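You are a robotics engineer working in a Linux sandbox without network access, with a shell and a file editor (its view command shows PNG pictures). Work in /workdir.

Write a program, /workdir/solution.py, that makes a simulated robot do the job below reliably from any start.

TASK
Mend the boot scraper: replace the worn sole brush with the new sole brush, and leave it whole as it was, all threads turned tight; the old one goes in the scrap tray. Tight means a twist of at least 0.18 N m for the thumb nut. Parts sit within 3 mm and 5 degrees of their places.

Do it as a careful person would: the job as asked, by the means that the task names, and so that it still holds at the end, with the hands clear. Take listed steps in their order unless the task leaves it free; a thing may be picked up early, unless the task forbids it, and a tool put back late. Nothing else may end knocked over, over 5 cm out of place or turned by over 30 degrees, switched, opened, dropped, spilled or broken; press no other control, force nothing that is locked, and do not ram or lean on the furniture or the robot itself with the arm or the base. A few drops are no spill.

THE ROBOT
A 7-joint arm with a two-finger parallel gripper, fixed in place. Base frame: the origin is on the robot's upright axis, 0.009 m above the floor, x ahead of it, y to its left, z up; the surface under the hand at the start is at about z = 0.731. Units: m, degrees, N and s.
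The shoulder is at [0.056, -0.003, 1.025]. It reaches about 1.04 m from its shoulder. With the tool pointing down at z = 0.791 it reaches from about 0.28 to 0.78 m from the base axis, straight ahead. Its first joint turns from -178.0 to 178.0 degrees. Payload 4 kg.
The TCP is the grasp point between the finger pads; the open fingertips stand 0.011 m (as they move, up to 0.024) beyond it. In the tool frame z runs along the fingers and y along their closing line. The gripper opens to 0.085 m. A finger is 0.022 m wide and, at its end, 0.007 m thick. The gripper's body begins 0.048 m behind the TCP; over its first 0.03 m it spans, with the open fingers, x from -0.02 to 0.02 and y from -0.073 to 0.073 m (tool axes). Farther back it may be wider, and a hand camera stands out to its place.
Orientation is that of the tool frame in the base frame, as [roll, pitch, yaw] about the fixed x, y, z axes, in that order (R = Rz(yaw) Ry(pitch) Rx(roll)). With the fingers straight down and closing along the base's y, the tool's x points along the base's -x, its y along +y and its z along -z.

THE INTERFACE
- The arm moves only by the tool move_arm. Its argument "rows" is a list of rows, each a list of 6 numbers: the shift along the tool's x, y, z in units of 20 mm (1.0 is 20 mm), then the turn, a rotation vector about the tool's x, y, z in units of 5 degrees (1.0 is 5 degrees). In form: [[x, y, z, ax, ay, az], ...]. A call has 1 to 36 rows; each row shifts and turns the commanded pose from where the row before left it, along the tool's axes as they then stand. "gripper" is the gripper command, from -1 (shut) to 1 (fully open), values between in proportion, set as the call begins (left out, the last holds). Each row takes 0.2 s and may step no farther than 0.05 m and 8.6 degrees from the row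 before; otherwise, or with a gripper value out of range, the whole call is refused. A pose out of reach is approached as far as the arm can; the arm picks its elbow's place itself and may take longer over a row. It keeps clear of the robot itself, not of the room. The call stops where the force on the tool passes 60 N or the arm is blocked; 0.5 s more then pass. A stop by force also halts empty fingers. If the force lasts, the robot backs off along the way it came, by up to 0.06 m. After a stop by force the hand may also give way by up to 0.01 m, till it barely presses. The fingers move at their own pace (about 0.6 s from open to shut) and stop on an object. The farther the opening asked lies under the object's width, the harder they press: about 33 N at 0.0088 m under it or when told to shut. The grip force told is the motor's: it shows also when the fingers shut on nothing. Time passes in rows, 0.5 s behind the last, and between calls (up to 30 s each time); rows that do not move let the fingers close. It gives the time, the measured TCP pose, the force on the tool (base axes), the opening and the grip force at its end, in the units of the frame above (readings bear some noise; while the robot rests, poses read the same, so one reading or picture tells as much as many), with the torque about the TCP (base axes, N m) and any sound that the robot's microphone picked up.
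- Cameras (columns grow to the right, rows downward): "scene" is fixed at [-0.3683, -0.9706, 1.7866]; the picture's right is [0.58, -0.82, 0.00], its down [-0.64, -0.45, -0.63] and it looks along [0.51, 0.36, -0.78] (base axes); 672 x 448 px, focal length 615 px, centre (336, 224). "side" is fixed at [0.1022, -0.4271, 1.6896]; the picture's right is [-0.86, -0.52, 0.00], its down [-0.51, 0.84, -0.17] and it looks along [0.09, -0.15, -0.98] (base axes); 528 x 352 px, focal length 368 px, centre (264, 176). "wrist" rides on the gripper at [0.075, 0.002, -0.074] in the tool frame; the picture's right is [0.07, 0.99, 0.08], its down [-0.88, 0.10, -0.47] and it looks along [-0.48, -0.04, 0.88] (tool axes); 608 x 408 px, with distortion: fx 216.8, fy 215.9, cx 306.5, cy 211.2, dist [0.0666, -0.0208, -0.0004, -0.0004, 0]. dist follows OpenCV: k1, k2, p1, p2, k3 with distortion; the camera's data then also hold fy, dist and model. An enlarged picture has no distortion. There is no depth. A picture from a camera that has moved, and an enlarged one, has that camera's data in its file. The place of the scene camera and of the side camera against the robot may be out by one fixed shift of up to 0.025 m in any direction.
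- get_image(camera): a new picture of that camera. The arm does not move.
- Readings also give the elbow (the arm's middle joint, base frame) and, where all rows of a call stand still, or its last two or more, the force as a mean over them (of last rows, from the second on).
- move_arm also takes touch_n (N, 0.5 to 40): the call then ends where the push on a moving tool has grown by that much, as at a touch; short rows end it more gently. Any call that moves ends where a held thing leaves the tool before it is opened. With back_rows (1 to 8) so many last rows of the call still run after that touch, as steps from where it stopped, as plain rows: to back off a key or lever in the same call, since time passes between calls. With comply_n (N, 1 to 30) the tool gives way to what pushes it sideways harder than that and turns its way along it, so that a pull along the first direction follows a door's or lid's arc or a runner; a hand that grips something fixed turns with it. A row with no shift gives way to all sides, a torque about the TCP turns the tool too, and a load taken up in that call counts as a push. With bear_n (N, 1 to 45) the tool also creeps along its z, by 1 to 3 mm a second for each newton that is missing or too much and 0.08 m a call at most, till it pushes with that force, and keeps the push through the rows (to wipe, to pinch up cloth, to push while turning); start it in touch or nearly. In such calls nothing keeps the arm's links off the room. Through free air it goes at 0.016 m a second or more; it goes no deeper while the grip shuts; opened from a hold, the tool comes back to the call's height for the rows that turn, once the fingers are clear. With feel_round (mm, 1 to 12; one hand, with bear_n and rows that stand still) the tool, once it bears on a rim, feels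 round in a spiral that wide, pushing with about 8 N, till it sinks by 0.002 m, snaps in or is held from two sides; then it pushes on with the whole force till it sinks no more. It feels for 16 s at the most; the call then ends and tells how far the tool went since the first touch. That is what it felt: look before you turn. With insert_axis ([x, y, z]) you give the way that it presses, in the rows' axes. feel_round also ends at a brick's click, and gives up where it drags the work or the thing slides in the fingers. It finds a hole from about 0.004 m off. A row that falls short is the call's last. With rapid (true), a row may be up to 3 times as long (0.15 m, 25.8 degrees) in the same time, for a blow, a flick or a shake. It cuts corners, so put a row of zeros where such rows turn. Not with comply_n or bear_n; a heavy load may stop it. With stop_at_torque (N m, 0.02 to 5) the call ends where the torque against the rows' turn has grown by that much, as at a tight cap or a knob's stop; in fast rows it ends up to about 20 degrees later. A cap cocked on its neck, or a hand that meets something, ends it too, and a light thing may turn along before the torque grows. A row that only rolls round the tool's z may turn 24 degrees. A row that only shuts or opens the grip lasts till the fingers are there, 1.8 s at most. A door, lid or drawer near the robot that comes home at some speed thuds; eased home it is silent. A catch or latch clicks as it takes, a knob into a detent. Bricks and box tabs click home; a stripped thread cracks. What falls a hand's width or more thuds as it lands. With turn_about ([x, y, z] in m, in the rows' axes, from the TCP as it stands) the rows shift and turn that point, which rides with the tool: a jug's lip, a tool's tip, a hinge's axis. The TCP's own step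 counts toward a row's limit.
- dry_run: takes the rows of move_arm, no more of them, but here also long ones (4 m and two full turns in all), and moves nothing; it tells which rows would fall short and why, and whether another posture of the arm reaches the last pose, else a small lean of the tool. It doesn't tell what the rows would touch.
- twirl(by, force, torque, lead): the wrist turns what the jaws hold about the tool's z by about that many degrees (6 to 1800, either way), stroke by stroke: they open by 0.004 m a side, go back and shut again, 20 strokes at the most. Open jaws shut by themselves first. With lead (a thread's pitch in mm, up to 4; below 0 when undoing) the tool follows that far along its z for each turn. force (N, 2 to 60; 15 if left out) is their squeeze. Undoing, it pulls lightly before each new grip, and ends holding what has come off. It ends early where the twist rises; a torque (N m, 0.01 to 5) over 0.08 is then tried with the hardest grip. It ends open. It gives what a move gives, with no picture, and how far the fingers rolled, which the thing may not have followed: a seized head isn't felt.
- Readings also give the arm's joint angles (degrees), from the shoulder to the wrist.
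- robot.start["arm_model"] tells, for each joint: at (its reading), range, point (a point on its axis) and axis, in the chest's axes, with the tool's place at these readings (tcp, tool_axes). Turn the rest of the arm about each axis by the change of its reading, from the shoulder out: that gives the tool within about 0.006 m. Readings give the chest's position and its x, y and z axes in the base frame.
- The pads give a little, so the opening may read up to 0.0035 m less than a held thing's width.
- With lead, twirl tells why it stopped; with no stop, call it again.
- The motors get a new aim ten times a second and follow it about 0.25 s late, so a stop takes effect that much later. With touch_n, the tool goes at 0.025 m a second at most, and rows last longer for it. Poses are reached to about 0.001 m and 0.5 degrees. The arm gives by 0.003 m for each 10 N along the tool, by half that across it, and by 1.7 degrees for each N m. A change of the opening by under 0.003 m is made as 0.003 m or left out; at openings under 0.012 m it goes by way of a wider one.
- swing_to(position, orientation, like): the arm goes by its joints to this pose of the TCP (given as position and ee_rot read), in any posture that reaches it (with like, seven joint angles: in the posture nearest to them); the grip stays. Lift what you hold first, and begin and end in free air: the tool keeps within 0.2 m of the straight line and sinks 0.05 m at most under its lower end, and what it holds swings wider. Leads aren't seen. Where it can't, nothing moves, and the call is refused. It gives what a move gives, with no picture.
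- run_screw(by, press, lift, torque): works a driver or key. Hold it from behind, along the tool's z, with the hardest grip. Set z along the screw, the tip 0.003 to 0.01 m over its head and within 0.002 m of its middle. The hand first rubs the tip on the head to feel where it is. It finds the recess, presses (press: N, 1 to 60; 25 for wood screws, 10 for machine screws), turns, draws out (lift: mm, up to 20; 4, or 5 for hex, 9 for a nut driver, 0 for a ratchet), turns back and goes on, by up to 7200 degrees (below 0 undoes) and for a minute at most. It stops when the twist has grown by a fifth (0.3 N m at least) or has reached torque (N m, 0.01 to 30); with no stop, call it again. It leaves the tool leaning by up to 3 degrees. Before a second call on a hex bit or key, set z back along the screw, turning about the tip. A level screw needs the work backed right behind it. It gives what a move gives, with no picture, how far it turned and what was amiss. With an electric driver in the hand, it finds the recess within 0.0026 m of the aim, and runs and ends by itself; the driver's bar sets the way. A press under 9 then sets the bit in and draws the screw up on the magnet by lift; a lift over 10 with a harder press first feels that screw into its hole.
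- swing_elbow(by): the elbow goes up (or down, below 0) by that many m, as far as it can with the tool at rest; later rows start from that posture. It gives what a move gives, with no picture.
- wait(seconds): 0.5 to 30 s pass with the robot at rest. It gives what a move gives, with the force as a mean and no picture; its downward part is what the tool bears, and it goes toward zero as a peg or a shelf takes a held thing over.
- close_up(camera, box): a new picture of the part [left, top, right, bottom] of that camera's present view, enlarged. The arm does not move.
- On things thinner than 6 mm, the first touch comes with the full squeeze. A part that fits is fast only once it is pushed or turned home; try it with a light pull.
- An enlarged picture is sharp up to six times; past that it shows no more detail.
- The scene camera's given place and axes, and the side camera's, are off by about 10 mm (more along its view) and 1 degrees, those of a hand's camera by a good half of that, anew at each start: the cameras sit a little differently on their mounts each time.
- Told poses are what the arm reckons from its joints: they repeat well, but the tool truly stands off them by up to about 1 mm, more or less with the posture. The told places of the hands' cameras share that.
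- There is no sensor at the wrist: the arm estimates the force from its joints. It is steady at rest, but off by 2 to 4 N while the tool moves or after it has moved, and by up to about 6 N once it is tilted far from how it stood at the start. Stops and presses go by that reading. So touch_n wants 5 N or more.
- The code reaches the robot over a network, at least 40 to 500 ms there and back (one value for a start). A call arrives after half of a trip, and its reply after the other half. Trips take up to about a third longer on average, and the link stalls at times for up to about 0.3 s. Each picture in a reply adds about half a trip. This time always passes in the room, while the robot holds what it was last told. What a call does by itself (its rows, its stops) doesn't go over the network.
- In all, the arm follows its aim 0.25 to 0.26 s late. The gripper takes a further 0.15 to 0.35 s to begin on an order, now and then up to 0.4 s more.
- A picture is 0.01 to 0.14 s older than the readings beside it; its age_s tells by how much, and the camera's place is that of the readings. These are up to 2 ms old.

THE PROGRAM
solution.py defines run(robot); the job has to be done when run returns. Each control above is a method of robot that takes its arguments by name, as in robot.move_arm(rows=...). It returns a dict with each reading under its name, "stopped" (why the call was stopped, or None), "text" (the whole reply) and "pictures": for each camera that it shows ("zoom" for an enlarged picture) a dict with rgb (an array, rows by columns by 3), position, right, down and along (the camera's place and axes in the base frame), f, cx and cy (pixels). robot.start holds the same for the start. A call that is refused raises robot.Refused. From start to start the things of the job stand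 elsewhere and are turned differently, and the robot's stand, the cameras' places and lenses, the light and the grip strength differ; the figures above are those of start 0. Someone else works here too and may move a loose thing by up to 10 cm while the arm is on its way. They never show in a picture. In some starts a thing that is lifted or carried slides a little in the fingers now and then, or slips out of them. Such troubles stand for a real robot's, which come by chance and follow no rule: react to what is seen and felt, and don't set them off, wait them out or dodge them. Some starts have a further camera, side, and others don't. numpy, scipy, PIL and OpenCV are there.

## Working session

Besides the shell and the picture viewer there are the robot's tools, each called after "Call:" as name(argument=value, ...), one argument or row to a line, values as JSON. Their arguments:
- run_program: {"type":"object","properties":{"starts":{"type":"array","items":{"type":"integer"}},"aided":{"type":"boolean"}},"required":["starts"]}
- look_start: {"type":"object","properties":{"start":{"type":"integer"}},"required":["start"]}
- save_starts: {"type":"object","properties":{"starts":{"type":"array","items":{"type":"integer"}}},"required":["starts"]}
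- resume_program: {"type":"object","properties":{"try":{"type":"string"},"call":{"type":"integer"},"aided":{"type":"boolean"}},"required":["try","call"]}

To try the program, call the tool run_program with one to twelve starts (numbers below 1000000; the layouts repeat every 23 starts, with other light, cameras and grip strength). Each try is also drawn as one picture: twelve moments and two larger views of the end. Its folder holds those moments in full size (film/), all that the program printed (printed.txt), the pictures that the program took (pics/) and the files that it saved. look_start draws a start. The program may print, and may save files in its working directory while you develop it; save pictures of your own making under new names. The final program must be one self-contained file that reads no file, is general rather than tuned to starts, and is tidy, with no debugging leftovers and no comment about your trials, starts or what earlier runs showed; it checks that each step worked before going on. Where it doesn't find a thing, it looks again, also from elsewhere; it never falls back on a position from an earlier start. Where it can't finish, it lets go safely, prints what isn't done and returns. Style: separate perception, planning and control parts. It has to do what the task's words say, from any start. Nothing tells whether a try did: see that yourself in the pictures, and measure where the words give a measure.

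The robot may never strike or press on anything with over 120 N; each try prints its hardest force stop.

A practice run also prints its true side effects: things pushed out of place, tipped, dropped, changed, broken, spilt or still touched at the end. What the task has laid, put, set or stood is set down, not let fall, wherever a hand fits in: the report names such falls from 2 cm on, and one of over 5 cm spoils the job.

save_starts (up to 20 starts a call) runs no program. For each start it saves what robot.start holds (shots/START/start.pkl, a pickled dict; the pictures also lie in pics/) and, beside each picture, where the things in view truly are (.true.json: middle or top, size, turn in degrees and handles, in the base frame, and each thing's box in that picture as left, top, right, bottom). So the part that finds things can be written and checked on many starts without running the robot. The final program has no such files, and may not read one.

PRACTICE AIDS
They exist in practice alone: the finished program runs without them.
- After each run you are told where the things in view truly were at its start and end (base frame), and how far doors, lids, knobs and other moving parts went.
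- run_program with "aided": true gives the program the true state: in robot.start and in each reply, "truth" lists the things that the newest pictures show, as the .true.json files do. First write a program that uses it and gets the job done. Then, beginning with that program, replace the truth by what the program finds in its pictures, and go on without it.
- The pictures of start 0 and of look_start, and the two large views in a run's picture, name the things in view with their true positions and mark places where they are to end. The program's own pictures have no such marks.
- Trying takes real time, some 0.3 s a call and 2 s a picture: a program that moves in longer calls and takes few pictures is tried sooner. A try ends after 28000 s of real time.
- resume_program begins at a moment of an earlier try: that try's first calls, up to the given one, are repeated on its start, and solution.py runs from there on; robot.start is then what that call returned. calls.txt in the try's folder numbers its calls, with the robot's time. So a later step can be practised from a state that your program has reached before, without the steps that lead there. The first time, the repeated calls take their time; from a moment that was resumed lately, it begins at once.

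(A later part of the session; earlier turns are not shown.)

```bash
cd /workdir && cat src/a_head.py src/b_see.py
```

```text
"""Mend the boot scraper: swap its worn sole brush for the new one.

Parts: geometry, perception, planning, control, and the job that uses them.
Lengths are in metres and angles in radians unless a name says degrees.
"""
from contextlib import suppress
from dataclasses import dataclass
from functools import partial
from itertools import product

import cv2
import numpy as np
from scipy.ndimage import gaussian_filter
from scipy.optimize import differential_evolution, least_squares
from scipy.spatial.transform import Rotation

# ---------------------------------------------------------------------------
# Geometry
# ---------------------------------------------------------------------------

# Shapes at scale 1; the scale of the set at hand is measured. In a thing's own
# frame x runs along its length, y across it and z up from its foot.
PLATE_HALF = np.array([0.130, 0.105])
PLATE_THICK = 0.008
PLATE_ROUNDING = 0.001
WALL_HALF_LENGTH = 0.057
WALL_INNER = 0.058
WALL_HEIGHT = 0.100
STUD_X = 0.102
STUD_RADIUS = 0.004
STUD_TIP_RADIUS = 0.003
STUD_CHAMFER = 0.0017
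STUD_TOP = 0.0355
THREAD_PITCH = 0.00125
BRUSH_HALF = np.array([0.120, 0.026])
WOOD_THICK = 0.018
BRISTLE_HALF = np.array([0.064, 0.023])
BRUSH_HEIGHT = 0.044
BORE_RADIUS = 0.00493
NUT_RADIUS = 0.0145
NUT_FACE_RADIUS = 0.01303
NUT_HEIGHT = 0.020
KNOB_HEIGHT = 0.014
COLLAR_RADIUS = 0.009
TRAY_HALF = np.array([0.145, 0.0525])
TRAY_HEIGHT = 0.028
TRAY_FLOOR = 0.004
TRAY_SIDE = 0.003
USUAL_SCALE = 0.96
USUAL_TABLE_Z = 0.74
TIGHT_NUT_TOP = PLATE_THICK + WOOD_THICK + NUT_HEIGHT
NEAR, FAR = -1, 1

LOW_TRAVEL = WALL_HEIGHT + 0.05
HIGH_TRAVEL = 0.26
FULL_OPENING = 0.085
FINGER_HALF_WIDTH = 0.011

UP = np.array([0.0, 0.0, 1.0])

# Corners of the lower and of the upper part. A nut's frame lies in the middle of its knob.
BRUSH_SHAPE = np.array([list(product((-a, a), (-b, b), heights)) for (a, b), heights
                        in ((BRUSH_HALF, (0, WOOD_THICK)), (BRISTLE_HALF, (WOOD_THICK, BRUSH_HEIGHT)))])
NUT_SHAPE = np.array([[(radius * np.cos(angle), radius * np.sin(angle), KNOB_HEIGHT / 2 - depth)
                       for angle, depth in product(np.arange(12) * np.pi / 6, depths)] for radius, depths
                      in ((COLLAR_RADIUS, (NUT_HEIGHT, KNOB_HEIGHT)), (NUT_RADIUS, (KNOB_HEIGHT, 0)))])


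def turn(vector):
    return Rotation.from_rotvec(np.asarray(vector, float)).as_matrix()


def turn_vector(matrix):
    return Rotation.from_matrix(matrix).as_rotvec()


def wrap(angle):
    return (angle + np.pi) % (2 * np.pi) - np.pi


def unit(vectors):
    return vectors / np.maximum(np.linalg.norm(vectors, axis=-1, keepdims=True), 1e-12)


@dataclass(frozen=True)
class Pose:
    """A rigid frame: its origin and, as columns, its axes."""
    p: np.ndarray
    R: np.ndarray

    @staticmethod
    def level(x, y, z, yaw):
        return Pose(np.array([x, y, z], float), turn(yaw * UP))

    @property
    def yaw(self):
        return float(np.arctan2(self.R[1, 0], self.R[0, 0]))

    @property
    def roll(self):
        return float(np.arctan2(self.R[2, 1], self.R[2, 2]))

    @property
    def inverse(self):
        return Pose(-self.R.T @ self.p, self.R.T)

    def __mul__(self, other):
        return Pose(self.p + self.R @ other.p, self.R @ other.R)

    def at(self, points):
        return np.asarray(points, float) @ self.R.T + self.p

    def local(self, points):
        return (np.asarray(points, float) - self.p) @ self.R

    def shifted(self, shift):
        return Pose(self.p + shift, self.R)

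    def at_height(self, z):
        return self.shifted((z - self.p[2]) * UP)

    def nudged(self, twist):
        """This frame after a shift and a turn (six numbers) in its own axes."""
        return self * Pose(np.asarray(twist[:3], float), turn(twist[3:]))

    def rolled(self, angle):
        return self.nudged([0, 0, 0, angle, 0, 0])

    def pitched(self, angle):
        return self.nudged([0, 0, 0, 0, angle, 0])

    def backed(self, distance):
        return self.shifted(-distance * self.R[:, 2])

    def twist_to(self, other):
        step = self.inverse * other
        return np.concatenate([step.p, turn_vector(step.R)])


IDENTITY = Pose(np.zeros(3), np.eye(3))
END_FOR_END = Pose.level(0, 0, 0, np.pi)


@dataclass(frozen=True)
class Block:
    """A box that stands on the origin of its frame."""
    pose: Pose
    half: np.ndarray
    height: float

    @property
    def points(self):
        """Points along its upper and lower edges."""
        run = np.linspace(-1, 1, 15)
        ring = np.array([*product(run, (-1, 1)), *product((-1, 1), run)]) * self.half
        return self.pose.at([[x, y, z] for (x, y), z in product(ring, (0, self.height))])

    def gap(self, points):
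        """The distance to the nearest of these points; below zero if one is inside."""
        beyond = abs(self.pose.local(points) - self.height / 2 * UP) - [*self.half, self.height / 2]
        return float((np.linalg.norm(np.maximum(beyond, 0), axis=1) + np.minimum(beyond.max(1), 0)).min())


def fingertip_depth(opening):
    """How far the fingertips stand beyond the TCP; they swing out as the jaws shut."""
    sideways = 0.0375 - (FULL_OPENING - opening) / 2
    return float(np.sqrt(0.057 ** 2 - sideways ** 2) - 0.032)


def ridge(corners):
    return np.vstack([np.linspace(a, b, 7) for a, b in zip(corners, corners[1:])])


def finger_parts(opening):
    """Points on the outside of each finger and each set of links, in the tool's frame."""
    half, tip = opening / 2, fingertip_depth(opening)
    finger = ridge([(0.011, half, tip - 0.037), (0.011, half, tip), (0, half + 0.004, tip),
                    (0.011, half + 0.007, tip), (0.012, half + 0.009, tip - 0.037)])
    links = ridge([(0.02, 0.008, -0.075), (0.02, half + 0.003, tip - 0.045), (0.012, half + 0.009, tip - 0.03),
                   (0.014, half + 0.031, tip - 0.05), (0.014, 0.068, -0.07), (0.02, 0.068, -0.09)])
    return [np.vstack([part * [1, side, 1], part * [-1, side, 1]]) for part in (finger, links) for side in (1, -1)]


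def hand_points(opening):
    """Points on the outside of the whole hand with its camera, in the tool's frame."""
    body = ridge([(0.056, 0.023, -0.084), (0.095, 0.023, -0.062), (0.11, 0.023, -0.09), (0.04, 0.04, -0.15),
                  (0.035, 0.04, -0.085), (-0.035, 0.04, -0.085), (-0.04, 0.04, -0.2)])
    return np.vstack([*finger_parts(opening), body, body * [1, -1, 1]])


def gripping_room(width, play, run_in):
    """Points that the hand sweeps as it comes in along its fingers and shuts them to a width."""
    hand = hand_points(width + play)
    pads = product((-FINGER_HALF_WIDTH, 0, FINGER_HALF_WIDTH), np.linspace(width, width + play, 4) / 2, (1, -1))
    return np.vstack([*(hand - share * run_in * UP for share in (0, 0.5, 1)),
                      [(x, side * y, fingertip_depth(width)) for x, y, side in pads]])


class Bench:
    """What is known of the things on the table.

    The nuts' tops are in the plate's frame. stray is where a brush was last
    known to be, from when it is lifted until it lies in a proper place.
    nut_astray is set while the nut being worked on is not where it should stand.
    """

    def __init__(self):
        self.scale = USUAL_SCALE
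        self.plate = self.tray = self.new_brush = self.stray = None
        self.nut_tops = {}
        self.nut_astray = self.brushes_swapped = False

    @property
    def table_z(self):
        return float(self.plate.p[2])

    @property
    def travel_z(self):
        return self.table_z + (HIGH_TRAVEL if self.stray else LOW_TRAVEL)

    @property
    def seat(self):
        """The pose of a sole brush that sits on the scraper."""
        return self.plate.shifted(self.scale * PLATE_THICK * UP)

    @property
    def tray_floor(self):
        return self.tray.shifted(self.scale * TRAY_FLOOR * UP)

    @property
    def loose_brush(self):
        """The pose of the brush that is not on the scraper."""
        return self.tray_floor if self.brushes_swapped else self.new_brush

    def on_stud(self, end, height):
        return self.plate.at(self.scale * np.array([end * STUD_X, 0, height]))

    def parking_places(self, end):
        """The plate's free corners at one end, where a nut may stand."""
        return self.plate.at(self.scale * np.array([[end * 0.1, side * 0.075, PLATE_THICK] for side in (1, -1)]))

    def vacant_places(self):
        """Roomy spots: in the tray while that is empty, later where the new brush lay."""
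        vacant = self.new_brush if self.brushes_swapped else self.tray
        backs = np.linspace(0, max(self.plate.local(vacant.p)[0], 0) + 0.1, 4)
        spots = vacant.at(np.outer(backs, [-1, 0, 0]))
        return np.column_stack([spots[:, :2], self.ground(spots)])

    def bore(self, brush, end):
        return brush.at(self.scale * np.array([end * STUD_X, 0, WOOD_THICK]))

    def block(self, pose, half, height, middle=(0, 0)):
        return Block(pose * Pose.level(*self.scale * np.asarray(middle), 0, 0),
                     self.scale * np.asarray(half), self.scale * height)

    def walls(self):
        """The scraper's two side brushes."""
        middle, half = (PLATE_HALF[1] + WALL_INNER) / 2, (PLATE_HALF[1] - WALL_INNER) / 2
        return [self.block(self.plate, (WALL_HALF_LENGTH, half), WALL_HEIGHT, (0, side * middle))
                for side in (1, -1)]

    def nut_block(self, end):
        *middle, height = self.nut_tops[end] / self.scale
        return self.block(self.plate, (NUT_RADIUS, NUT_RADIUS), height, middle)

    def obstacles(self, nut_ends=(NEAR, FAR)):
        """The table, the scraper, the nuts and the tray's sides."""
        table = Block(self.plate.shifted(-UP), np.ones(2), 1.0)
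        studs = [self.block(self.plate, (STUD_RADIUS, STUD_RADIUS), STUD_TOP, (end * STUD_X, 0))
                 for end in (NEAR, FAR)]
        nuts = [self.nut_block(end) for end in nut_ends]
        sides = [self.block(self.tray, np.where(way, TRAY_SIDE / 2, TRAY_HALF), TRAY_HEIGHT,
                            way * (TRAY_HALF - TRAY_SIDE / 2)) for way in np.vstack([np.eye(2), -np.eye(2)])]
        return [table, self.block(self.plate, PLATE_HALF, PLATE_THICK), *self.walls(), *studs, *nuts, *sides]

    def brush_blocks(self, brush):
        return [self.block(brush, BRUSH_HALF, WOOD_THICK), self.block(brush, BRISTLE_HALF, BRUSH_HEIGHT)]

    def brush_points(self, brush):
        return np.vstack([block.points for block in self.brush_blocks(brush)])

    def resting(self, brush, z):
        """The brush raised or lowered till its lowest point is at a height."""
        return brush.shifted((z - self.brush_points(brush)[:, 2].min()) * UP)

    def ground(self, points):
        """The height of the table, the plate or the tray's floor under each point."""
        rises = [thick * np.all(abs(pose.local(points)[..., :2]) < self.scale * half - 0.004, axis=-1)
                 for pose, half, thick in ((self.plate, PLATE_HALF, PLATE_THICK), (self.tray, TRAY_HALF, TRAY_FLOOR))]
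        return self.table_z + self.scale * np.max(rises, axis=0)

    def settled_brush(self, brush):
        """A roughly seen pose of a brush, made to agree with what the brush lies on."""
        for seat in (self.seat, self.seat * END_FOR_END):
            if abs(self.brush_points(brush) - self.brush_points(seat)).max() < 0.007:
                return seat
        points = self.brush_points(brush)
        ground = self.ground(points)
        if brush.R[2, 2] > np.cos(np.radians(13)) and np.ptp(ground) == 0 and brush.p[2] < ground[0] + 0.005:
            return Pose.level(*brush.at(WOOD_THICK * UP)[:2], ground[0], brush.yaw)
        return brush.shifted(max((ground - points[:, 2]).max(), 0) * UP)

    def settled_nut(self, nut):
        above = nut.at(self.scale * NUT_SHAPE)[..., 2].min() - self.ground(nut.p)
        return nut.shifted(-above * UP) if above < 0.0055 else nut

    def nut_top(self, end):
        return self.plate.at(self.nut_tops[end])

    def note_nut(self, end, top):
        self.nut_tops[end] = self.plate.local(top)

    def nut_is_on_stud(self, end):
        return np.linalg.norm(self.nut_tops[end][:2] - [end * self.scale * STUD_X, 0]) < 0.006

    def nut_is_parked(self, end):
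        return np.linalg.norm((self.parking_places(end) - self.nut_top(end))[:, :2], axis=1).min() < 0.008

    def is_seated(self, brush):
        return abs(self.brush_points(brush) - self.brush_points(self.seat)).max() < 0.003

    def is_in_tray(self, brush):
        wood = self.tray.local(self.brush_blocks(brush)[0].points)
        return bool(np.all(abs(wood) < self.scale * np.array([*TRAY_HALF, TRAY_HEIGHT + WOOD_THICK / 2])))

# ---------------------------------------------------------------------------
# Perception: pictures
# ---------------------------------------------------------------------------


def ramp(values, low, high):
    return np.clip((values - low) / (high - low), 0.0, 1.0)


def sample(image, pixels):
    """Values of an image on a grid of pixel places; zero outside it."""
    pixels = np.asarray(pixels, np.float32)
    return cv2.remap(image, pixels[..., 0], pixels[..., 1], cv2.INTER_LINEAR)


class View:
    """A picture with its camera; mount corrects the place that the robot tells."""

    def __init__(self, picture, mount=IDENTITY):
        self.rgb = np.asarray(picture["rgb"], np.uint8)
        self.size = np.array(self.rgb.shape[1::-1])
        axes = np.column_stack([picture[key] for key in ("right", "down", "along")])
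        self.told = Pose(np.array(picture["position"], float), turn(turn_vector(axes)))
        self.mount = mount
        self.focal = np.array([picture["f"], picture.get("fy", picture["f"])], float)
        self.centre = np.array([picture["cx"], picture["cy"]], float) - 0.5
        self.dist = np.array(picture.get("dist", np.zeros(5)), float)
        self.clear = np.ones(self.rgb.shape[:2], np.float32)
        self.smooth = cv2.GaussianBlur(self.rgb.astype(np.float32), (0, 0), 0.9)

    @property
    def pose(self):
        return self.told * self.mount

    def pixels(self, camera_points):
        depth = np.maximum(camera_points[..., 2], 1e-3)
        x, y = camera_points[..., 0] / depth, camera_points[..., 1] / depth
        k1, k2, p1, p2, k3 = self.dist
        r2 = np.minimum(x * x + y * y, 3.5)
        gain = 1 + r2 * (k1 + r2 * (k2 + r2 * k3))
        a, b = np.clip(x, -2, 2), np.clip(y, -2, 2)
        bent = [x * gain + 2 * p1 * a * b + p2 * (r2 + 2 * a * a),
                y * gain + 2 * p2 * a * b + p1 * (r2 + 2 * b * b)]
        return np.stack(bent, -1) * self.focal + self.centre

    def project(self, points):
        return self.pixels(self.pose.local(points))

    def rays(self, pixels):
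        lens = np.array([[self.focal[0], 0, self.centre[0]], [0, self.focal[1], self.centre[1]], [0, 0, 1]])
        flat = cv2.undistortPoints(np.array(pixels, float).reshape(-1, 1, 2), lens, self.dist)[:, 0]
        return np.column_stack([flat, np.ones(len(flat))]) @ self.pose.R.T
< truncated lines 378-627 >
...dges([view], lambda p: [shape(p).placed(camera)], guess + shift,
                                         [0.02, 0.02, rise], [reach, (reach + finest) / 2, finest])
        share = on_edge[0].sum() / max(seen[0].sum(), 0.7 * len(seen[0]))
        if share > best[1]:
            best = (point, float(share))
    return best


# ---------------------------------------------------------------------------
# Perception: the things of this job
# ---------------------------------------------------------------------------


def plate_outline(eye):
    """The silhouette of the scraper's plate from a point in the plate's own frame."""
    (a, b), free = PLATE_HALF, WALL_HALF_LENGTH + 0.01
    runs = [((a, -b), (a, b), 48), ((a, b), (free, b), 16), ((-free, b), (-a, b), 16)]
    outline = None
    for side in (1, -1):
        for start, end, count in runs:
            start, end = side * np.array([*start, 0.0]), side * np.array([*end, 0.0])
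            faces_eye = np.cross(end - start, UP) @ (eye - start) > 0
            height = PLATE_ROUNDING if faces_eye else PLATE_THICK - PLATE_ROUNDING
            edge = line(start + height * UP, end + height * UP, count, brighter=1)
            outline = edge if outline is None else outline + edge
    return outline


def fit_plate(views, guess, scale, rise=1e-5, growth=1e-5):
    """The plate's pose and scale from its edges, or None if too few of them show."""
    outlines = [plate_outline(guess.local(view.pose.p) / scale) for view in views]
    cameras = [view.pose.inverse for view in views]

    def model(numbers):
        pose = Pose.level(*numbers[:4])
        return [outline.placed(camera * pose, numbers[4]) for outline, camera in zip(outlines, cameras)]

    numbers, on_edge, _ = fit_edges(views, model, [*guess.p, guess.yaw, scale],
                                    [0.02, 0.02, rise, 0.2, growth], [9.0, 5.0, 3.0, 2.0])
    ends = abs(outlines[0].along[:, 1]) > 0.5
    found = np.any(on_edge, axis=0)
    if found[ends].sum() < 18 or found[~ends].sum() < 10:
        return None
    return Pose.level(*numbers[:4]), float(numbers[4])


def plate_is_at(view, tint, plate, scale):
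    """Whether green gives way to something else across the plate's ends and sides, where they show."""
    outline = plate_outline(plate.local(view.pose.p) / scale)
    across = 0.004 * np.cross(UP, outline.along)
    pairs = plate.at(scale * np.array([outline.points + across, outline.points - across]))
    inside, outside = sample(colour_maps(view, tint)["green"], view.project(pairs))
    seen, ends = inside * outside != 0, abs(outline.along[:, 1]) > 0.5
    return all(part.sum() < 5 or (inside - outside)[part].mean() > 0.45 for part in (seen & ends, seen & ~ends))


def find_nut_face(view, guess, scale, span, rise):
    """The middle of a thumb nut's flat top, or None; if need be it is sought at other heights too."""
    def fit(z):
        face = partial(arc, radius=scale * NUT_FACE_RADIUS, count=90)
        return locate(view, face, view.onto_level(guess, z), span, 0.0005, rise)

    for lifts in ([0.0], [-0.018, -0.009, 0.009, 0.018]):
        point, share = max((fit(guess[2] + lift) for lift in lifts), key=lambda found: found[1])
        if share > 0.55:
            return point
    return None


def find_stud_tip(view, guess, scale):
    """The middle of a stud's chamfered tip, or None."""
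    x, y = (view.pose.p - guess)[:2]
    toward = np.arctan2(y, x)
    side = STUD_RADIUS * np.array([-np.sin(toward), np.cos(toward), 0.0])
    shoulder = -STUD_CHAMFER * UP
    shape = arc(np.zeros(3), STUD_TIP_RADIUS, 48) + arc(shoulder, STUD_RADIUS, 48)
    for edge in (shoulder + side, shoulder - side):
        shape += line(edge, edge - 0.004 * UP, 6)
    point, share = locate(view, lambda p: shape.placed(Pose(p, np.eye(3)), scale), guess, 0.005, 0.0002)
    return point if share > 0.4 else None


def find_bore(view, guess, scale, span):
    """The middle of a bore in the new brush's top face, or None."""
    point, share = locate(view, lambda p: arc(p, scale * BORE_RADIUS, 48, brighter=1), guess, span, 0.0004, 0.004)
    return view.onto_level(point, guess[2]) if share > 0.7 else None


def follow_bristles(before, brush, after, scale):
    """Where a brush is in a later view, from its bristles and its pose in an earlier one."""
    top = scale * (BRUSH_HEIGHT - 0.001)
    corners = np.array([[x, y, 0] for x, y in ((1, 1), (1, -1), (-1, -1), (-1, 1))]) * [*BRISTLE_HALF, 0]
    mask = np.zeros(before.rgb.shape[:2], np.uint8)
    cv2.fillConvexPoly(mask, before.project(brush.at(0.9 * scale * corners + top * UP)).astype(np.int32), 1)
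    sift = cv2.SIFT_create()
    old, old_marks = sift.detectAndCompute(cv2.cvtColor(before.rgb, cv2.COLOR_RGB2GRAY), mask)
    new, new_marks = sift.detectAndCompute(cv2.cvtColor(after.rgb, cv2.COLOR_RGB2GRAY), None)
    if min(len(old), len(new)) < 20:
        return None
    pairs = [best for best, second in cv2.BFMatcher().knnMatch(old_marks, new_marks, k=2)
             if best.distance < 0.75 * second.distance]
    if len(pairs) < 20:
        return None
    rays = before.rays([old[pair.queryIdx].pt for pair in pairs]) @ brush.R
    eye = brush.local(before.pose.p)
    tips = eye + rays * ((top - eye[2]) / rays[:, 2:])
    pixels = np.array([new[pair.trainIdx].pt for pair in pairs])
    unslid = after.pose * before.pose.inverse * brush

    def misses(twist):
        return (after.project(unslid.nudged(twist).at(tips)) - pixels).ravel()

    twist = np.zeros(6)
    for loss, spread in (("soft_l1", 1.0), ("cauchy", 0.5)):
        twist = least_squares(misses, twist, loss=loss, f_scale=spread, x_scale=[1, 1, 1, 15, 15, 15]).x
    agreeing = np.linalg.norm(misses(twist).reshape(-1, 2), axis=1) < 1.2
    return unslid.nudged(twist) if agreeing.sum() >= 20 else None


def calibrate_mount(sightings):
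    """The hand camera's true seat, both nut tops and each sighting's miss.

    A sighting is (view, end of the scraper, a point on the sight line to that nut's top).
    """
    seen = np.array([view.pose.local(point) for view, _, point in sightings])
    tops = [np.median([point for _, end, point in sightings if end == e], axis=0) for e in (NEAR, FAR)]
    guess = np.concatenate([np.zeros(6), *tops])
    leeway = np.array([0.005] * 3 + [0.01] * 3 + [0.02] * 6)

    def misses(numbers):
        tops = {NEAR: numbers[6:9], FAR: numbers[9:]}
        expected = np.array([view.told.nudged(numbers[:6]).local(tops[end]) for view, end, _ in sightings])
        return (unit(expected) - unit(seen)) * np.linalg.norm(seen, axis=1, keepdims=True)

    def residuals(steps):
        return np.concatenate([misses(guess + steps * leeway).ravel() / 0.0003, steps])

    numbers = guess + leeway * least_squares(residuals, np.zeros(12), loss="soft_l1", f_scale=1.5).x
    return (IDENTITY.nudged(numbers[:6]), {NEAR: numbers[6:9], FAR: numbers[9:]},
            np.linalg.norm(misses(numbers), axis=1))


# ---------------------------------------------------------------------------
# Perception: a brush or a nut that lies any way up
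# ---------------------------------------------------------------------------

COLOUR_CELLS = (50, 50, 30)
COLOUR_ORIGIN = np.array([-0.8, -2.0, 0.0])
COLOUR_STEPS = np.array([0.04, 0.05, 1 / 7])
LOWER, UPPER = 1, 2


def colour_cells(rgb):
    """Each colour's cell in a histogram over tint and brightness."""
    colours = np.concatenate([chroma(rgb), np.log(rgb.max(-1, keepdims=True) / 4 + 1)], -1)
    cells = ((colours - COLOUR_ORIGIN) / COLOUR_STEPS).astype(int)
    return np.ravel_multi_index(np.moveaxis(cells, -1, 0), COLOUR_CELLS, mode="clip")


def colour_shares(cells):
    """A histogram with wide skirts, so that shaded or sunlit faces count as well."""
    counts = np.bincount(cells, minlength=np.prod(COLOUR_CELLS)).reshape(COLOUR_CELLS) / max(len(cells), 1)
    return sum(gaussian_filter(counts, (width, width, 2 * width)) for width in (0.7, 2.5)).ravel() + 1e-9


@dataclass(frozen=True)
class Look:
    """A thing's shape and, for its lower and its upper part, how far each colour speaks for it (-1 to 1)."""
    shape: np.ndarray
    colours: dict

    def parts(self, view, pose):
        """The window of a picture that the thing covers, and which of its parts shows at each pixel there."""
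        corners = np.clip(np.round(view.project(pose.at(self.shape))), -5000, 5000).astype(int)
        low, high = (np.clip(edge, 0, view.size - 1) for edge in (corners.min((0, 1)), corners.max((0, 1))))
        parts = np.zeros((high - low + 1)[::-1], np.uint8)
        from_above = pose.local(view.pose.p)[2] > self.shape[0, :, 2].max()
        for part in (LOWER, UPPER) if from_above else (UPPER, LOWER):
            cv2.fillConvexPoly(parts, cv2.convexHull((corners[part - 1] - low).astype(np.int32)), part)
        return np.s_[low[1]:high[1] + 1, low[0]:high[0] + 1], parts

    def evidence(self, view):
        """The view, and for each part how far each of its pixels speaks for it."""
        cells = colour_cells(view.smooth)
        return view, {part: cv2.dilate(table[cells], np.ones((3, 3))) * view.clear
                      for part, table in self.colours.items()}

    def support(self, pose, evidence):
        """The evidence at each pixel that the thing would cover in this pose."""
        found = []
        for view, maps in evidence:
            window, parts = self.parts(view, pose)
            found += [maps[part][window][parts == part] for part in maps]
        return np.concatenate(found)

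    def likeliest(self, evidence, guess, shift, angles):
        """The best supported pose within a shift, and angles about its own axes, of a guess."""
        joint = Pose(self.shape[0, :, 2].max() * UP, np.eye(3))
        span = np.array([shift] * 3 + list(angles))

        def pose(twist):
            return (guess * joint).nudged(twist) * joint.inverse

        return pose(differential_evolution(lambda twist: -self.support(pose(twist), evidence).sum(),
                                           np.column_stack([-span, span]), popsize=8, maxiter=100, tol=0.001,
                                           mutation=(0.4, 0.9), recombination=0.9, polish=False, seed=0).x)


def learn_look(shape, sightings, hunches=(0.0, 0.0), weight=1e-5):
    """A thing's look from (view, pose) pairs; where they say little of a colour, the hunch for each part counts."""
    seen = [[], [], []]
    for view, pose in sightings:
        cells, parts = colour_cells(view.smooth), np.zeros(view.clear.shape, np.uint8)
        window, covered = Look(shape, {}).parts(view, pose)
        parts[window] = covered
        for part, found in enumerate(seen):
            found.append(cells[cv2.erode((parts == part) * view.clear, np.ones((5, 5))) > 0])
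    other, *shares = (colour_shares(np.concatenate(found)) for found in seen)
    return Look(shape, {part: (own - 2 * other + weight * (2 * hunch - 1)) / (own + 2 * other + weight)
                        for part, own, hunch in zip((LOWER, UPPER), shares, hunches)})


def brush_is_at(brush, look, views):
    """Whether the views show a brush in this pose, rather than beside it or not at all."""
    evidence = [look.evidence(view) for view in views]
    here, *beside = (look.support(brush.shifted(turn(brush.yaw * UP) @ [along, aside, 0]), evidence)
                     for along, aside in ((0, 0), (0.04, 0), (-0.04, 0), (0, 0.02), (0, -0.02)))
    area = max(np.count_nonzero(here), len(here) / 2, 1)
    dbg('match', np.array([f.sum() / area for f in [here, *beside]]))
    return here.sum() > max(0.25 * area, *(found.sum() - 0.05 * area for found in beside))


def find_stray_brush(look, views, centre):
    """The likeliest pose of a brush that is somewhere over the table round a point."""
    evidence = [look.evidence(view) for view in views]
    space = np.array([level_grid(centre + height * UP, 20, 0.01) for height in np.arange(0, 0.16, 0.01)])
    bristly = np.mean([[sample(maps[UPPER], view.project(level)) for level in space] for view, maps in evidence], 0)
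    middle = space.reshape(-1, 3)[np.argmax(gaussian_filter(np.maximum(bristly, 0) ** 2, 2.0, mode="constant"))]
    fits = [look.likeliest(evidence, Pose.level(*middle, yaw).rolled(roll).backed(WOOD_THICK), 0.06, [1.0] * 3)
            for roll, yaw in np.radians(list(product((0, 90, 180, 270), (0, 90))))]
    return look.likeliest(evidence, max(fits, key=lambda fit: look.support(fit, evidence).sum()), 0.02, [0.3] * 3)


def look_of_nuts(sightings, scale):
    """The look of the thumb nuts from (view, top) pairs: a dark knob, which a red ground tinges, on brass."""
    colours = np.indices(COLOUR_CELLS).reshape(3, -1).T * COLOUR_STEPS
    tops = [sample(view.smooth, view.project([[top]]))[0, 0] for view, top in sightings]
    red, blue, light = (colours - np.median(colours[colour_cells(np.array(tops))], axis=0)).T
    ruddy = np.exp(light) * (1 - np.exp(-red))
    knob = ramp(red, -0.2, -0.1) * ramp(ruddy, 0.42, 0.15) * ramp(blue, -0.3, -0.12) * ramp(light, 0.5, 0.15)
    brass = ramp(red, -0.05, 0.05) * ramp(red + 0.4 * blue, 0.45, 0.3) * ramp(blue, -0.4, -0.7)
    nuts = [(view, Pose.level(*top, 0).backed(scale * KNOB_HEIGHT / 2)) for view, top in sightings]
    return learn_look(scale * NUT_SHAPE, nuts, (brass, knob), 0.002)


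def collar_shows(look, view, top):
    """Whether there is brass on what was taken for a nut's top."""
    return np.mean(sample(look.evidence(view)[1][LOWER], view.project(level_grid(top, 4, 0.002))) > 0) > 0.15


def find_stray_nut(look, views, centre, span):
    """The likeliest thumb nut that stands or lies within span of a point on the table: its score and its pose."""
    evidence = [look.evidence(view) for view in views]
    space = np.array([level_grid(centre + height * UP, int(span / 0.003), 0.003) for height in (0.012, 0.024, 0.04)])
    like = np.array([[sample(np.maximum(*maps.values()), view.project(level)) for level in space]
                     for view, maps in evidence])
    like = gaussian_filter(like.sum(0) / np.maximum(np.count_nonzero(like, 0), 2), (0, 2, 2))
    beside = [np.roll(like, shift, (1, 2)) for shift in arc(np.zeros(3), 9.5, 12).points[:, :2].astype(int)]
    contrast = like - np.sort(beside, axis=0)[-4:].mean(0)
    contrast[np.linalg.norm(space - centre, axis=-1) > span] = 0
    fits = []
    for _ in range(3):
        middle = Pose.level(*space.reshape(-1, 3)[np.argmax(contrast)], 0)
        for roll, swing in np.radians([(0, 0), (90, 180), (180, 0)]):
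            nut = look.likeliest(evidence, middle.rolled(roll), 0.014, [0, swing, 0])
            support = look.support(nut, evidence)
            fits.append((contrast.max() * support.sum() / max(np.count_nonzero(support), len(support) / 2, 1), nut))
        contrast[np.linalg.norm((space - middle.p)[..., :2], axis=-1) < 0.03] = 0
    dbg('stray nut', np.array([fit[0] for fit in fits]), max(fits, key=lambda fit: fit[0])[1])
    return max(fits, key=lambda fit: fit[0])
```

```bash
cd /workdir && cat src/e_job.py
```

```text
# ---------------------------------------------------------------------------
# The job: looking about
# ---------------------------------------------------------------------------

GOOD_MATCH = 0.43
GOOD_NUT_MATCH = 0.5


class Scout:
    """Takes the hand camera to the things and keeps the bench up to date."""

    def __init__(self, arm, planner, bench):
        self.arm, self.planner, self.bench = arm, planner, bench
        self.tint = self.brush_look = self.nut_look = None

    def fly(self, target, **options):
        self.arm.travel(target, self.bench.travel_z, **options)

    def unwind(self):
        self.arm.unwind(self.planner.overview(self.bench.plate.p + 0.1 * UP))

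    def look_down(self, point, yaw):
        """A picture from straight above a point on the table, less what a stray brush covers."""
        self.fly(self.planner.gaze(point, tool_axes(yaw, 20), 0.28, self.bench.travel_z))
        return self.look_past(self.bench.stray)

    def look_past(self, brush=None, blocks=()):
        """A picture less what a brush and other blocks cover."""
        view = self.arm.look()
        for block in [*blocks, *(self.bench.brush_blocks(brush) if brush else [])]:
            view.hide(block.points)
        return view

    def look_round(self, point, look):
        """What look() gives from each of several sides of a point."""
        views = []
        self.unwind()
        for pose in self.planner.lookouts(point):
            self.fly(pose, gripper=1.0)
            views.append(look())
        self.unwind()
        return views

    # The whole bench

    def plate_from_afar(self):
        """The scraper's rough pose from the fixed camera that shows it best."""
        found = []
        for camera in sorted(set(self.arm.robot.start["pictures"]) - {"wrist"}):
            view = View(self.arm.robot.get_image(camera=camera)["pictures"][camera])
            middle = view.onto_level(view.pose.at(UP), USUAL_TABLE_Z)
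            found.append(find_by_colour(view, neutral_tint(view), plate_pattern, USUAL_SCALE, middle, 0.6))
            if found[-1][1] > GOOD_MATCH:
                break
        return max(found, key=lambda entry: entry[1])[0]

    def search(self, name, pattern, guess):
        """Look for a thing from high above, from one side after another."""
        for swing, aside in ((0, 0.0), (30, 0.2), (-30, -0.2)):
            across = turn(self.planner.bearing(guess) * UP)[:, 1]
            self.fly(self.planner.overview(guess + aside * across, swing))
            view = self.look_past(self.bench.stray)
            tint = neutral_tint(view) if self.tint is None else self.tint
            pose, score = find_by_colour(view, tint, pattern, self.bench.scale, guess, 0.45)
            dbg('search', name, pose, score)
            if score > GOOD_MATCH:
                self.tint = tint
                return self.planner.outward(pose)
        raise Failed(f"the {name} was not found")

    def survey(self):
        bench = self.bench
        bench.plate = self.plate_from_afar()
        self.unwind()
        bench.plate = self.search("boot scraper", plate_pattern, bench.plate.p)
        tray = self.search("scrap tray", tray_pattern, bench.plate.p)
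        new_brush = self.search("new brush", new_brush_pattern, bench.plate.p)
        self.measure_scraper()
        bench.tray, bench.new_brush = tray.at_height(bench.table_z), new_brush.at_height(bench.table_z)

    def measure_scraper(self):
        """Measure the scraper, its nuts and the hand camera's seat from views all round."""
        arm, bench = self.arm, self.bench
        sightings, views = [], []
        for pose in self.planner.calibration_poses(bench.plate):
            self.fly(pose)
            views.append(arm.look())
            for end in (NEAR, FAR):
                guess = bench.on_stud(end, TIGHT_NUT_TOP)
                view = arm.zoom(guess, 0.042)
                top = view and find_nut_face(view, guess, bench.scale, 0.028, 0.02)
                if top is not None:
                    sightings.append((view, end, top))
        if min(sum(end == e for _, end, _ in sightings) for e in (NEAR, FAR)) < 3:
            raise Failed("the thumb nuts were not both seen")
        mount, tops, misses = calibrate_mount(sightings)
        dbg('calib', mount, tops[NEAR], tops[FAR], misses)
        if np.percentile(misses, 85) > 0.0012:
            raise Failed("the views of the thumb nuts do not agree")
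        for view in views:
            view.mount = arm.mount = mount
        (x, y, _), middle = tops[FAR] - tops[NEAR], (tops[FAR] + tops[NEAR]) / 2
        scale = np.hypot(x, y) / (2 * STUD_X)
        table_z = min(top[2] for top in tops.values()) - scale * TIGHT_NUT_TOP
        fitted = fit_plate(views, Pose.level(*middle[:2], table_z, np.arctan2(y, x)), scale, 0.005, 0.02)
        if fitted is None:
            raise Failed("the scraper's edges were not seen")
        bench.plate, bench.scale = fitted
        dbg('plate', bench.plate, bench.scale, 'nuts', middle, scale, table_z, np.degrees(np.arctan2(y, x)))
        for end, top in tops.items():
            bench.note_nut(end, top)
        self.nut_look = look_of_nuts([(view, tops[end]) for view, end, _ in sightings], bench.scale)

    # The scraper and the tray

    def check_plate(self):
        """Place the scraper anew from above it."""
        bench = self.bench
        self.unwind()
        for _ in range(4):
            last = bench.plate
            view = self.look_down(last.p, self.planner.bearing(last.p))
            rough = last
            if not plate_is_at(view, self.tint, last, bench.scale):
                rough, score = find_by_colour(view, self.tint, plate_pattern, bench.scale, last.p, 0.15)
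                rough = rough if score > GOOD_MATCH else self.search("boot scraper", plate_pattern, last.p)
                rough = rough if np.cos(rough.yaw - last.yaw) > 0 else rough * END_FOR_END
            fitted = fit_plate([view], rough, bench.scale)
            dbg('update_plate', rough, 0.0, fitted and fitted[0])
            bench.plate = fitted[0] if fitted else rough
            if fitted and np.linalg.norm(bench.plate.p - last.p) < 0.02:
                return
        raise Failed("the scraper's edges were not seen")

    def check_by_colour(self, name, pattern, pose):
        """Look at the tray or the new brush from above it; gives its rough pose."""
        for _ in range(4):
            view = self.look_down(pose.p + 0.03 * UP, pose.yaw)
            found, score = find_by_colour(view, self.tint, pattern, self.bench.scale, pose.p, 0.15)
            dbg('by colour', name, found, score)
            if score > GOOD_MATCH and np.linalg.norm(found.p - pose.p) < 0.03:
                return self.planner.outward(found)
            pose = self.planner.outward(found) if score > GOOD_MATCH else self.search(name, pattern, pose.p)
        raise Failed(f"the {name} does not stay in one place")

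    def check_tray(self):
        self.bench.tray = self.check_by_colour("scrap tray", tray_pattern, self.bench.tray)

    # The brushes

    def learn_brush(self, brush):
        """Note the look of the brush that is to be handled next; the hand is above it."""
        view = self.look_past(blocks=self.bench.walls())
        self.brush_look = learn_look(self.bench.scale * BRUSH_SHAPE, [(view, brush)])

    def confirm_brush(self, view, brush):
        if not brush_is_at(brush, self.brush_look, [view]):
            raise Failed("the brush is not where it should be")

    def bore(self, brush, end, span):
        """Where one of the new brush's bores is."""
        guess = self.bench.bore(brush, end)
        view = self.arm.zoom(guess, span + 0.012)
        bore = view and find_bore(view, guess, self.bench.scale, span)
        dbg('bore', guess, bore)
        if bore is None:
            raise Failed("a bore of the new brush was not seen")
        return bore

    def check_new_brush(self):
        bench = self.bench
        bench.new_brush = self.check_by_colour("new brush", new_brush_pattern, bench.new_brush)
        near, far = (self.bore(bench.new_brush, end, 0.02) for end in (NEAR, FAR))
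        x, y, _ = far - near
        if abs(np.hypot(x, y) - 2 * bench.scale * STUD_X) > 0.004:
            raise Failed("the new brush's bores do not match the studs")
        bench.new_brush = Pose.level(*(near + far)[:2] / 2, bench.table_z, np.arctan2(y, x))
        dbg('new brush', bench.new_brush, np.linalg.norm(far - near) / (2 * STUD_X))
        self.learn_brush(bench.new_brush)

    def find_brush(self):
        """Find the stray brush, whichever way up it lies; gives its pose."""
        bench = self.bench
        for centre in (bench.stray.at_height(bench.table_z).p, bench.plate.p):
            views = self.look_round(centre, partial(self.look_past, blocks=bench.walls()))
            brush = find_stray_brush(self.brush_look, views, centre)
            dbg('stray', centre, brush, bench.plate, bench.tray, bench.new_brush, *bench.nut_tops.values())
            if brush_is_at(brush, self.brush_look, views):
                bench.stray = self.planner.outward(bench.settled_brush(brush))
                return bench.stray
        raise Failed("the brush was not found")

    # The thumb nuts

    def nut_top(self, guess, span):
        """The top of an upright nut near a guess, as seen from where the hand is; or None."""
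        view = self.arm.zoom(guess, span + 0.018)
        top = view and find_nut_face(view, guess, self.bench.scale, span, 0.005)
        dbg('nut top', guess, top)
        if top is None or collar_shows(self.nut_look, view, top):
            return None
        return top if abs(top[2] - guess[2]) > 0.0025 else view.onto_level(top, guess[2])

    def look_for_nut(self, end, centre, span):
        """An enlarged picture round a point, less the dark things that are not this end's nut."""
        arm, bench = self.arm, self.bench
        view = arm.zoom(centre, span) or arm.look()
        bristles = [bench.brush_blocks(brush)[1] for brush in (bench.seat, bench.loose_brush)]
        for block in [*bench.walls(), *bristles, bench.nut_block(-end)]:
            view.hide(block.points)
        for finger in finger_parts(arm.opening)[:2]:
            view.hide(arm.pose.at(finger))
        return view

    def find_nut(self, end):
        """Find a nut that has gone astray, whichever way up it lies; gives its pose."""
        bench = self.bench

        def seek(point, span):
            centre = np.array([*point[:2], bench.table_z])
            views = self.look_round(centre, partial(self.look_for_nut, end, centre, span))
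            return find_stray_nut(self.nut_look, views, centre, span + 0.04)

        for place in ((bench.nut_top(end), 0.13), (bench.plate.p, 0.21)):
            score, nut = seek(*place)
            if 0.1 < score < GOOD_NUT_MATCH:
                score, nut = seek(nut.p, 0.06)
            if score >= GOOD_NUT_MATCH:
                return bench.settled_nut(nut)
        raise Failed("the thumb nut was not found")

    def check_nut(self, end):
        """Place a nut anew from where the hand is; gives its top."""
        top = self.nut_top(self.bench.nut_top(end), 0.012)
        self.bench.nut_astray = top is None
        if top is None:
            raise Failed("the thumb nut does not stand where it should")
        self.bench.note_nut(end, top)
        return top

    def held_nut(self):
        """The top of the gripped nut in the tool's frame, or None."""
        tool = self.arm.pose
        top = self.nut_top(tool.at([0, 0, NUT_GRIP_ABOVE]), 0.005)
        return None if top is None else tool.local(top)

    def stud_tip(self, end):
        guess = self.bench.on_stud(end, STUD_TOP)
        view = self.arm.zoom(guess, 0.014)
        return view and find_stud_tip(view, guess, self.bench.scale)


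# ---------------------------------------------------------------------------
# The job: its steps
# ---------------------------------------------------------------------------

UNDOING_TORQUE = 1.0
TIGHTENING_TORQUES = (0.3, 0.24)
TRIES = 8


class Job:
    def __init__(self, robot):
        self.planner = Planner(robot.start)
        self.arm = Arm(robot, self.planner)
        self.bench = Bench()
        self.scout = Scout(self.arm, self.planner, self.bench)
        self.troubles = (Failed, robot.Refused)
        self.drawn = np.zeros(3)
        self.sighting = self.grip = None

    def steps(self):
        return [("find the things", self.scout.survey),
                ("take off the near thumb nut", partial(self.remove_nut, NEAR)),
                ("take off the far thumb nut", partial(self.remove_nut, FAR)),
                ("lay the worn brush in the scrap tray", self.scrap_worn_brush),
                ("seat the new brush on the studs", self.seat_new_brush),
                ("screw the far thumb nut tight", partial(self.refit_nut, FAR)),
                ("screw the near thumb nut tight", partial(self.refit_nut, NEAR)),
                ("leave the scraper where it stood", self.put_scraper_back)]

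    def attempt(self, name, step):
        """Try a step until it works; tells whether it did."""
        for _ in range(TRIES):
            try:
                step()
                return True
            except self.troubles as trouble:
                print(f"Could not {name}: {trouble}.")
                self.let_go()
        return False

    def let_go(self):
        """Set down whatever is in the fingers, and draw the hand back."""
        arm = self.arm
        arm.settle()
        with suppress(*self.troubles):
            if arm.holding:
                arm.move(self.planner.within_reach(arm.aim.at_height(self.bench.table_z), 0.001),
                         step=0.003, touch_n=6)
        with suppress(*self.troubles):
            arm.release(arm.opening + 0.012 * arm.holding, 0.04)
            arm.rise(self.bench.travel_z)

    def reach_round(self, way, opening):
        """Bring the open fingers, along their length, to where a transfer begins."""
        tool = way.start * way.grip
        self.scout.fly(self.planner.within_reach(tool.backed(RUN_IN), 0.002), gripper=grip_command(opening))
        self.arm.creep(tool, short=0.006)

    # The scraper

    def slide_scraper(self, shift):
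        """Slide the scraper over the table, holding it by its sole brush and easing its weight."""
        arm, bench = self.arm, self.bench
        self.scout.learn_brush(bench.seat)
        self.grip_brush(self.planner.transfer(bench, bench.seat, [bench.seat.shifted(shift)]))
        stood, eased = bench.plate, arm.aim.shifted(0.003 * UP)
        arm.move(eased)
        arm.move(eased.shifted(shift), step=0.005, touch_n=30)
        arm.release(arm.opening + BRUSH_PLAY, RUN_IN)
        bench.plate = stood.shifted(shift)
        self.scout.check_plate()
        self.drawn = self.drawn + bench.plate.p - stood.p

    def draw_scraper_in(self):
        """See where the scraper stands, and bring it nearer if the far stud is out of reach."""
        self.scout.check_plate()
        for _ in range(3):
            shift = self.planner.scraper_shift(self.bench)
            if not shift.any():
                return
            self.slide_scraper(shift)
        raise Failed("the far stud stays out of reach")

    def put_scraper_back(self):
        """Undo the drawing in; the aim lies a little beyond, since the arm gives under the push."""
        self.scout.check_plate()
        if self.drawn.any():
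            self.slide_scraper(-self.drawn - 0.006 * unit(self.drawn))
        if np.linalg.norm(self.drawn) > 0.02:
            raise Failed("the scraper did not slide back")

    # The thumb nuts

    def fetch_nut(self, end):
        """Stand a nut that has gone astray on the plate again, tipping it over till it is upright."""
        arm, bench, scout = self.arm, self.bench, self.scout
        top = bench.scale * KNOB_HEIGHT / 2 * UP
        if not bench.brushes_swapped:
            scout.check_tray()
        for _ in range(7):
            nut = scout.find_nut(end)
            bench.note_nut(end, nut.at(top))
            if nut.R[2, 2] > 0.5 and (bench.nut_is_on_stud(end) or bench.nut_is_parked(end)):
                return
            way = self.planner.nut_transfer(bench, nut, end)
            dbg('nut way', way.start, way.goal, way.start * way.grip, way.goal * way.grip, way.cost)
            self.reach_round(way, NUT_OPENING)
            arm.grip(way.width, 0.004)
            scout.fly((way.goal * way.grip).shifted(0.015 * UP))
            bench.note_nut(end, way.goal.at(top))
            arm.touch_down(way.goal * way.grip)
            arm.release(NUT_OPENING, RUN_IN)
        raise Failed("the thumb nut does not come to stand upright")

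    def take_nut(self, end):
        arm, scout = self.arm, self.scout
        self.draw_scraper_in()
        if self.bench.nut_astray:
            self.fetch_nut(end)
        tool = self.planner.nut_grip(self.bench, end)
        scout.fly(tool.shifted(NUT_LOOK_ABOVE * UP), gripper=grip_command(NUT_OPENING))
        top = scout.check_nut(end)
        arm.go(Pose(top + 0.03 * UP, tool.R), step=0.01)
        arm.creep(Pose(top + NUT_GRIP_ABOVE * UP, tool.R))
        if np.linalg.norm((scout.check_nut(end) - top)[:2]) > 0.003:
            raise Failed("the thumb nut is not between the fingers")
        arm.grip(2 * self.bench.scale * NUT_RADIUS, 0.004)

    def carry_nut(self, point):
        """Take the nut in hand straight across to above a point, feeling for anything in its way."""
        aim = self.arm.aim
        self.arm.go(self.planner.within_reach(Pose(point, aim.R).at_height(aim.p[2]), 0.004), step=0.005, touch_n=10)

    def park_nut(self, end):
        """Stand the nut in hand on a corner of the plate."""
        arm, bench = self.arm, self.bench
        goal = self.planner.parking_grip(bench, end)
        arm.rise(max(self.planner.nut_carry_height(bench), arm.aim.p[2] + 0.004), step=0.003, touch_n=8)
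        arm.go(Pose(arm.aim.p, goal.R))
        self.carry_nut(goal.p)
        bench.note_nut(end, goal.p - NUT_GRIP_ABOVE * UP)
        arm.touch_down(goal)
        arm.release(NUT_OPENING, 0.04)
        self.scout.check_nut(end)

    def remove_nut(self, end):
        arm = self.arm
        self.take_nut(end)
        if self.bench.nut_is_on_stud(end):
            if not any(arm.twirl(-720, UNDOING_TORQUE) and arm.holding for _ in range(8)):
                raise Failed("the thumb nut did not come off")
        self.park_nut(end)

    def start_nut(self, end):
        """Set the held nut on its stud and turn it; tells whether the thread then holds it."""
        arm, bench, scout = self.arm, self.bench, self.scout
        as_taken = scout.held_nut()
        lookout = self.planner.stud_lookout(bench, end)
        arm.rise(self.planner.nut_carry_height(bench), step=0.01)
        self.carry_nut(bench.on_stud(end, STUD_TOP))
        arm.go(Pose(arm.aim.p, lookout.R))
        arm.go(lookout, step=0.01)
        tip, in_hand = scout.stud_tip(end), scout.held_nut()
        dbg('stud tip', bench.on_stud(end, STUD_TOP), tip, 'in hand', as_taken, in_hand)
        if any(point is None for point in (tip, as_taken, in_hand)) or np.linalg.norm(in_hand - as_taken) > 0.0012:
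            return False
        goal = Pose(tip + bench.scale * NUT_HEIGHT * UP - lookout.R @ in_hand, lookout.R)
        arm.go(goal.shifted(0.006 * UP), step=0.006)
        arm.move(goal.shifted(-0.007 * UP), step=0.001, touch_n=6)
        dbg('on stud', arm.pose.p - goal.p)
        arm.press_and_turn(0, 5)
        arm.press_and_turn(300, 5)
        started = arm.pose
        held_back = arm.move(started.shifted(0.013 * UP), step=0.0005, touch_n=11)
        dbg('pulled', arm.pose.p[2] - started.p[2], 'from', started.p[2] - goal.p[2])
        return bool(held_back) and arm.pose.p[2] < started.p[2] + 0.0006

    def refit_nut(self, end):
        arm, bench = self.arm, self.bench
        if bench.nut_is_on_stud(end):
            self.remove_nut(end)
        self.take_nut(end)
        if not self.start_nut(end):
            self.park_nut(end)
            raise Failed("the thread did not take the thumb nut")
        home = bench.on_stud(end, TIGHT_NUT_TOP)
        bench.note_nut(end, home)
        arm.press_and_turn(0, 2)
        run_down = any(arm.twirl(1800, TIGHTENING_TORQUES[0]) for _ in range(7))
        tight = run_down and any("torque asked" in arm.twirl(90, torque) for torque in TIGHTENING_TORQUES)
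        arm.release(NUT_OPENING, 0.04)
        if self.scout.check_nut(end)[2] > home[2] + 0.003 or not tight:
            raise Failed("the thumb nut is not down tight")

    # The brushes

    def grip_brush(self, way):
        """Bring the fingers round a brush, see that it is still there, and shut them."""
        dbg('way', way.start, way.goal, way.grip, way.width, way.cost)
        self.reach_round(way, way.width + BRUSH_PLAY)
        view = self.arm.look()
        self.scout.confirm_brush(view, way.start)
        self.arm.grip(way.width, 0.009)
        self.sighting = (view, way.start) if quarter_rolls(way.start) == 0 else None
        self.grip = way.grip

    def held_brush(self):
        """The pose of the brush in hand; where its bristles show, a slide is allowed for."""
        view, tool = self.arm.look(), self.arm.pose
        brush = self.sighting and follow_bristles(*self.sighting, view, self.bench.scale)
        dbg('held brush', brush, brush and brush.inverse * tool * self.grip.inverse)
        if brush:
            self.grip = brush.inverse * tool
        else:
            self.scout.confirm_brush(view, tool * self.grip.inverse)
        return tool * self.grip.inverse

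    def move_brush(self, brush, **options):
        try:
            self.arm.go(self.planner.within_reach(brush * self.grip, 0.004), **options)
        finally:
            self.bench.stray = self.arm.pose * self.grip.inverse

    def carry(self, goal):
        """Take the held brush over whatever is in its way, to above a pose; gives where it is then."""
        bench, brush = self.bench, self.arm.pose * self.grip.inverse
        height = self.planner.carry_height(bench, brush, goal)
        for _ in range(3):
            lifted = bench.resting(brush, height)
            if lifted.p[2] < brush.p[2] + 0.004:
                break
            self.move_brush(lifted, step=0.005, touch_n=12)
            brush = self.held_brush()
        self.move_brush(bench.resting(goal, height), step=0.02)
        return self.held_brush()

    def set_down(self, goal):
        arm = self.arm
        self.carry(goal)
        arm.touch_down(goal * self.grip)
        self.bench.stray = self.held_brush()
        arm.release(arm.opening + 0.012, RUN_IN)

    def lay_brush(self, brush, places):
        """Lay a brush on the handiest of some places, tipping it over till its bristles are up."""
        for _ in range(5):
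            way = self.planner.transfer(self.bench, brush, places, askew=True)
            self.grip_brush(way)
            self.set_down(way.goal)
            if quarter_rolls(brush) == 0:
                return
            brush = self.scout.find_brush()
        raise Failed("the brush does not come to lie upright")

    def scrap_worn_brush(self):
        bench, scout = self.bench, self.scout
        scout.check_plate()
        if bench.stray:
            scout.find_brush()
        else:
            scout.learn_brush(bench.seat)
        scout.check_tray()
        self.lay_brush(bench.stray or bench.seat, [bench.tray_floor])
        scout.check_tray()
        scout.confirm_brush(self.arm.look(), bench.stray)
        if not bench.is_in_tray(bench.stray):
            raise Failed("the worn brush does not lie flat in the tray")
        bench.stray = None

    def ready_new_brush(self):
        """See that the new brush lies where it can be taken to the studs; gives the way."""
        bench, scout = self.bench, self.scout
        for _ in range(4):
            scout.check_plate()
            if bench.stray:
                scout.find_brush()
            else:
                scout.check_new_brush()
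                way = self.planner.transfer(bench, bench.new_brush, [bench.seat])
                if way.cost < BLOCKED:
                    return way
            self.lay_brush(bench.stray or bench.new_brush, self.planner.spare_places(bench))
            bench.new_brush, bench.stray = bench.stray.at_height(bench.table_z), None
        raise Failed("the new brush lies so that it cannot be taken")

    def lower_onto_studs(self):
        """Bring the held brush down over the studs; tells whether it is seated."""
        bench, scout = self.bench, self.scout
        view = scout.look_past(self.carry(bench.seat), bench.walls())
        if not plate_is_at(view, scout.tint, bench.plate, bench.scale):
            return False
        on_tips = bench.seat.at_height(bench.on_stud(NEAR, STUD_TOP)[2])
        for above in (0.015, 0.004):
            self.move_brush(on_tips.shifted(above * UP), step=0.005, touch_n=10)
            self.held_brush()
        self.move_brush(on_tips.shifted(0.002 * UP))
        self.arm.touch_down(bench.seat * self.grip)
        return bench.is_seated(self.held_brush())

    def seat_new_brush(self):
        arm, bench = self.arm, self.bench
        way = self.ready_new_brush()
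        self.grip_brush(way)
        brush = self.held_brush()
        if arm.lens.shows(bench.bore(brush, NEAR), 12):
            self.scout.bore(brush, NEAR, 0.003)
        if not any(self.lower_onto_studs() for _ in range(3)):
            self.set_down(way.start)
            raise Failed("the new brush did not go onto the studs")
        arm.set_opening(arm.opening + BRUSH_PLAY)
        if not bench.is_seated(self.held_brush()):
            raise Failed("the new brush does not stay seated")
        arm.release(arm.opening, RUN_IN)
        bench.stray, bench.brushes_swapped = None, True


def run(robot):
    job = Job(robot)
    steps = job.steps()
    for number, (name, step) in enumerate(steps):
        if not job.attempt(name, step):
            print("Not done: " + "; ".join(name for name, _ in steps[number:]) + ".")
            return
    print("The boot scraper is mended.")
```

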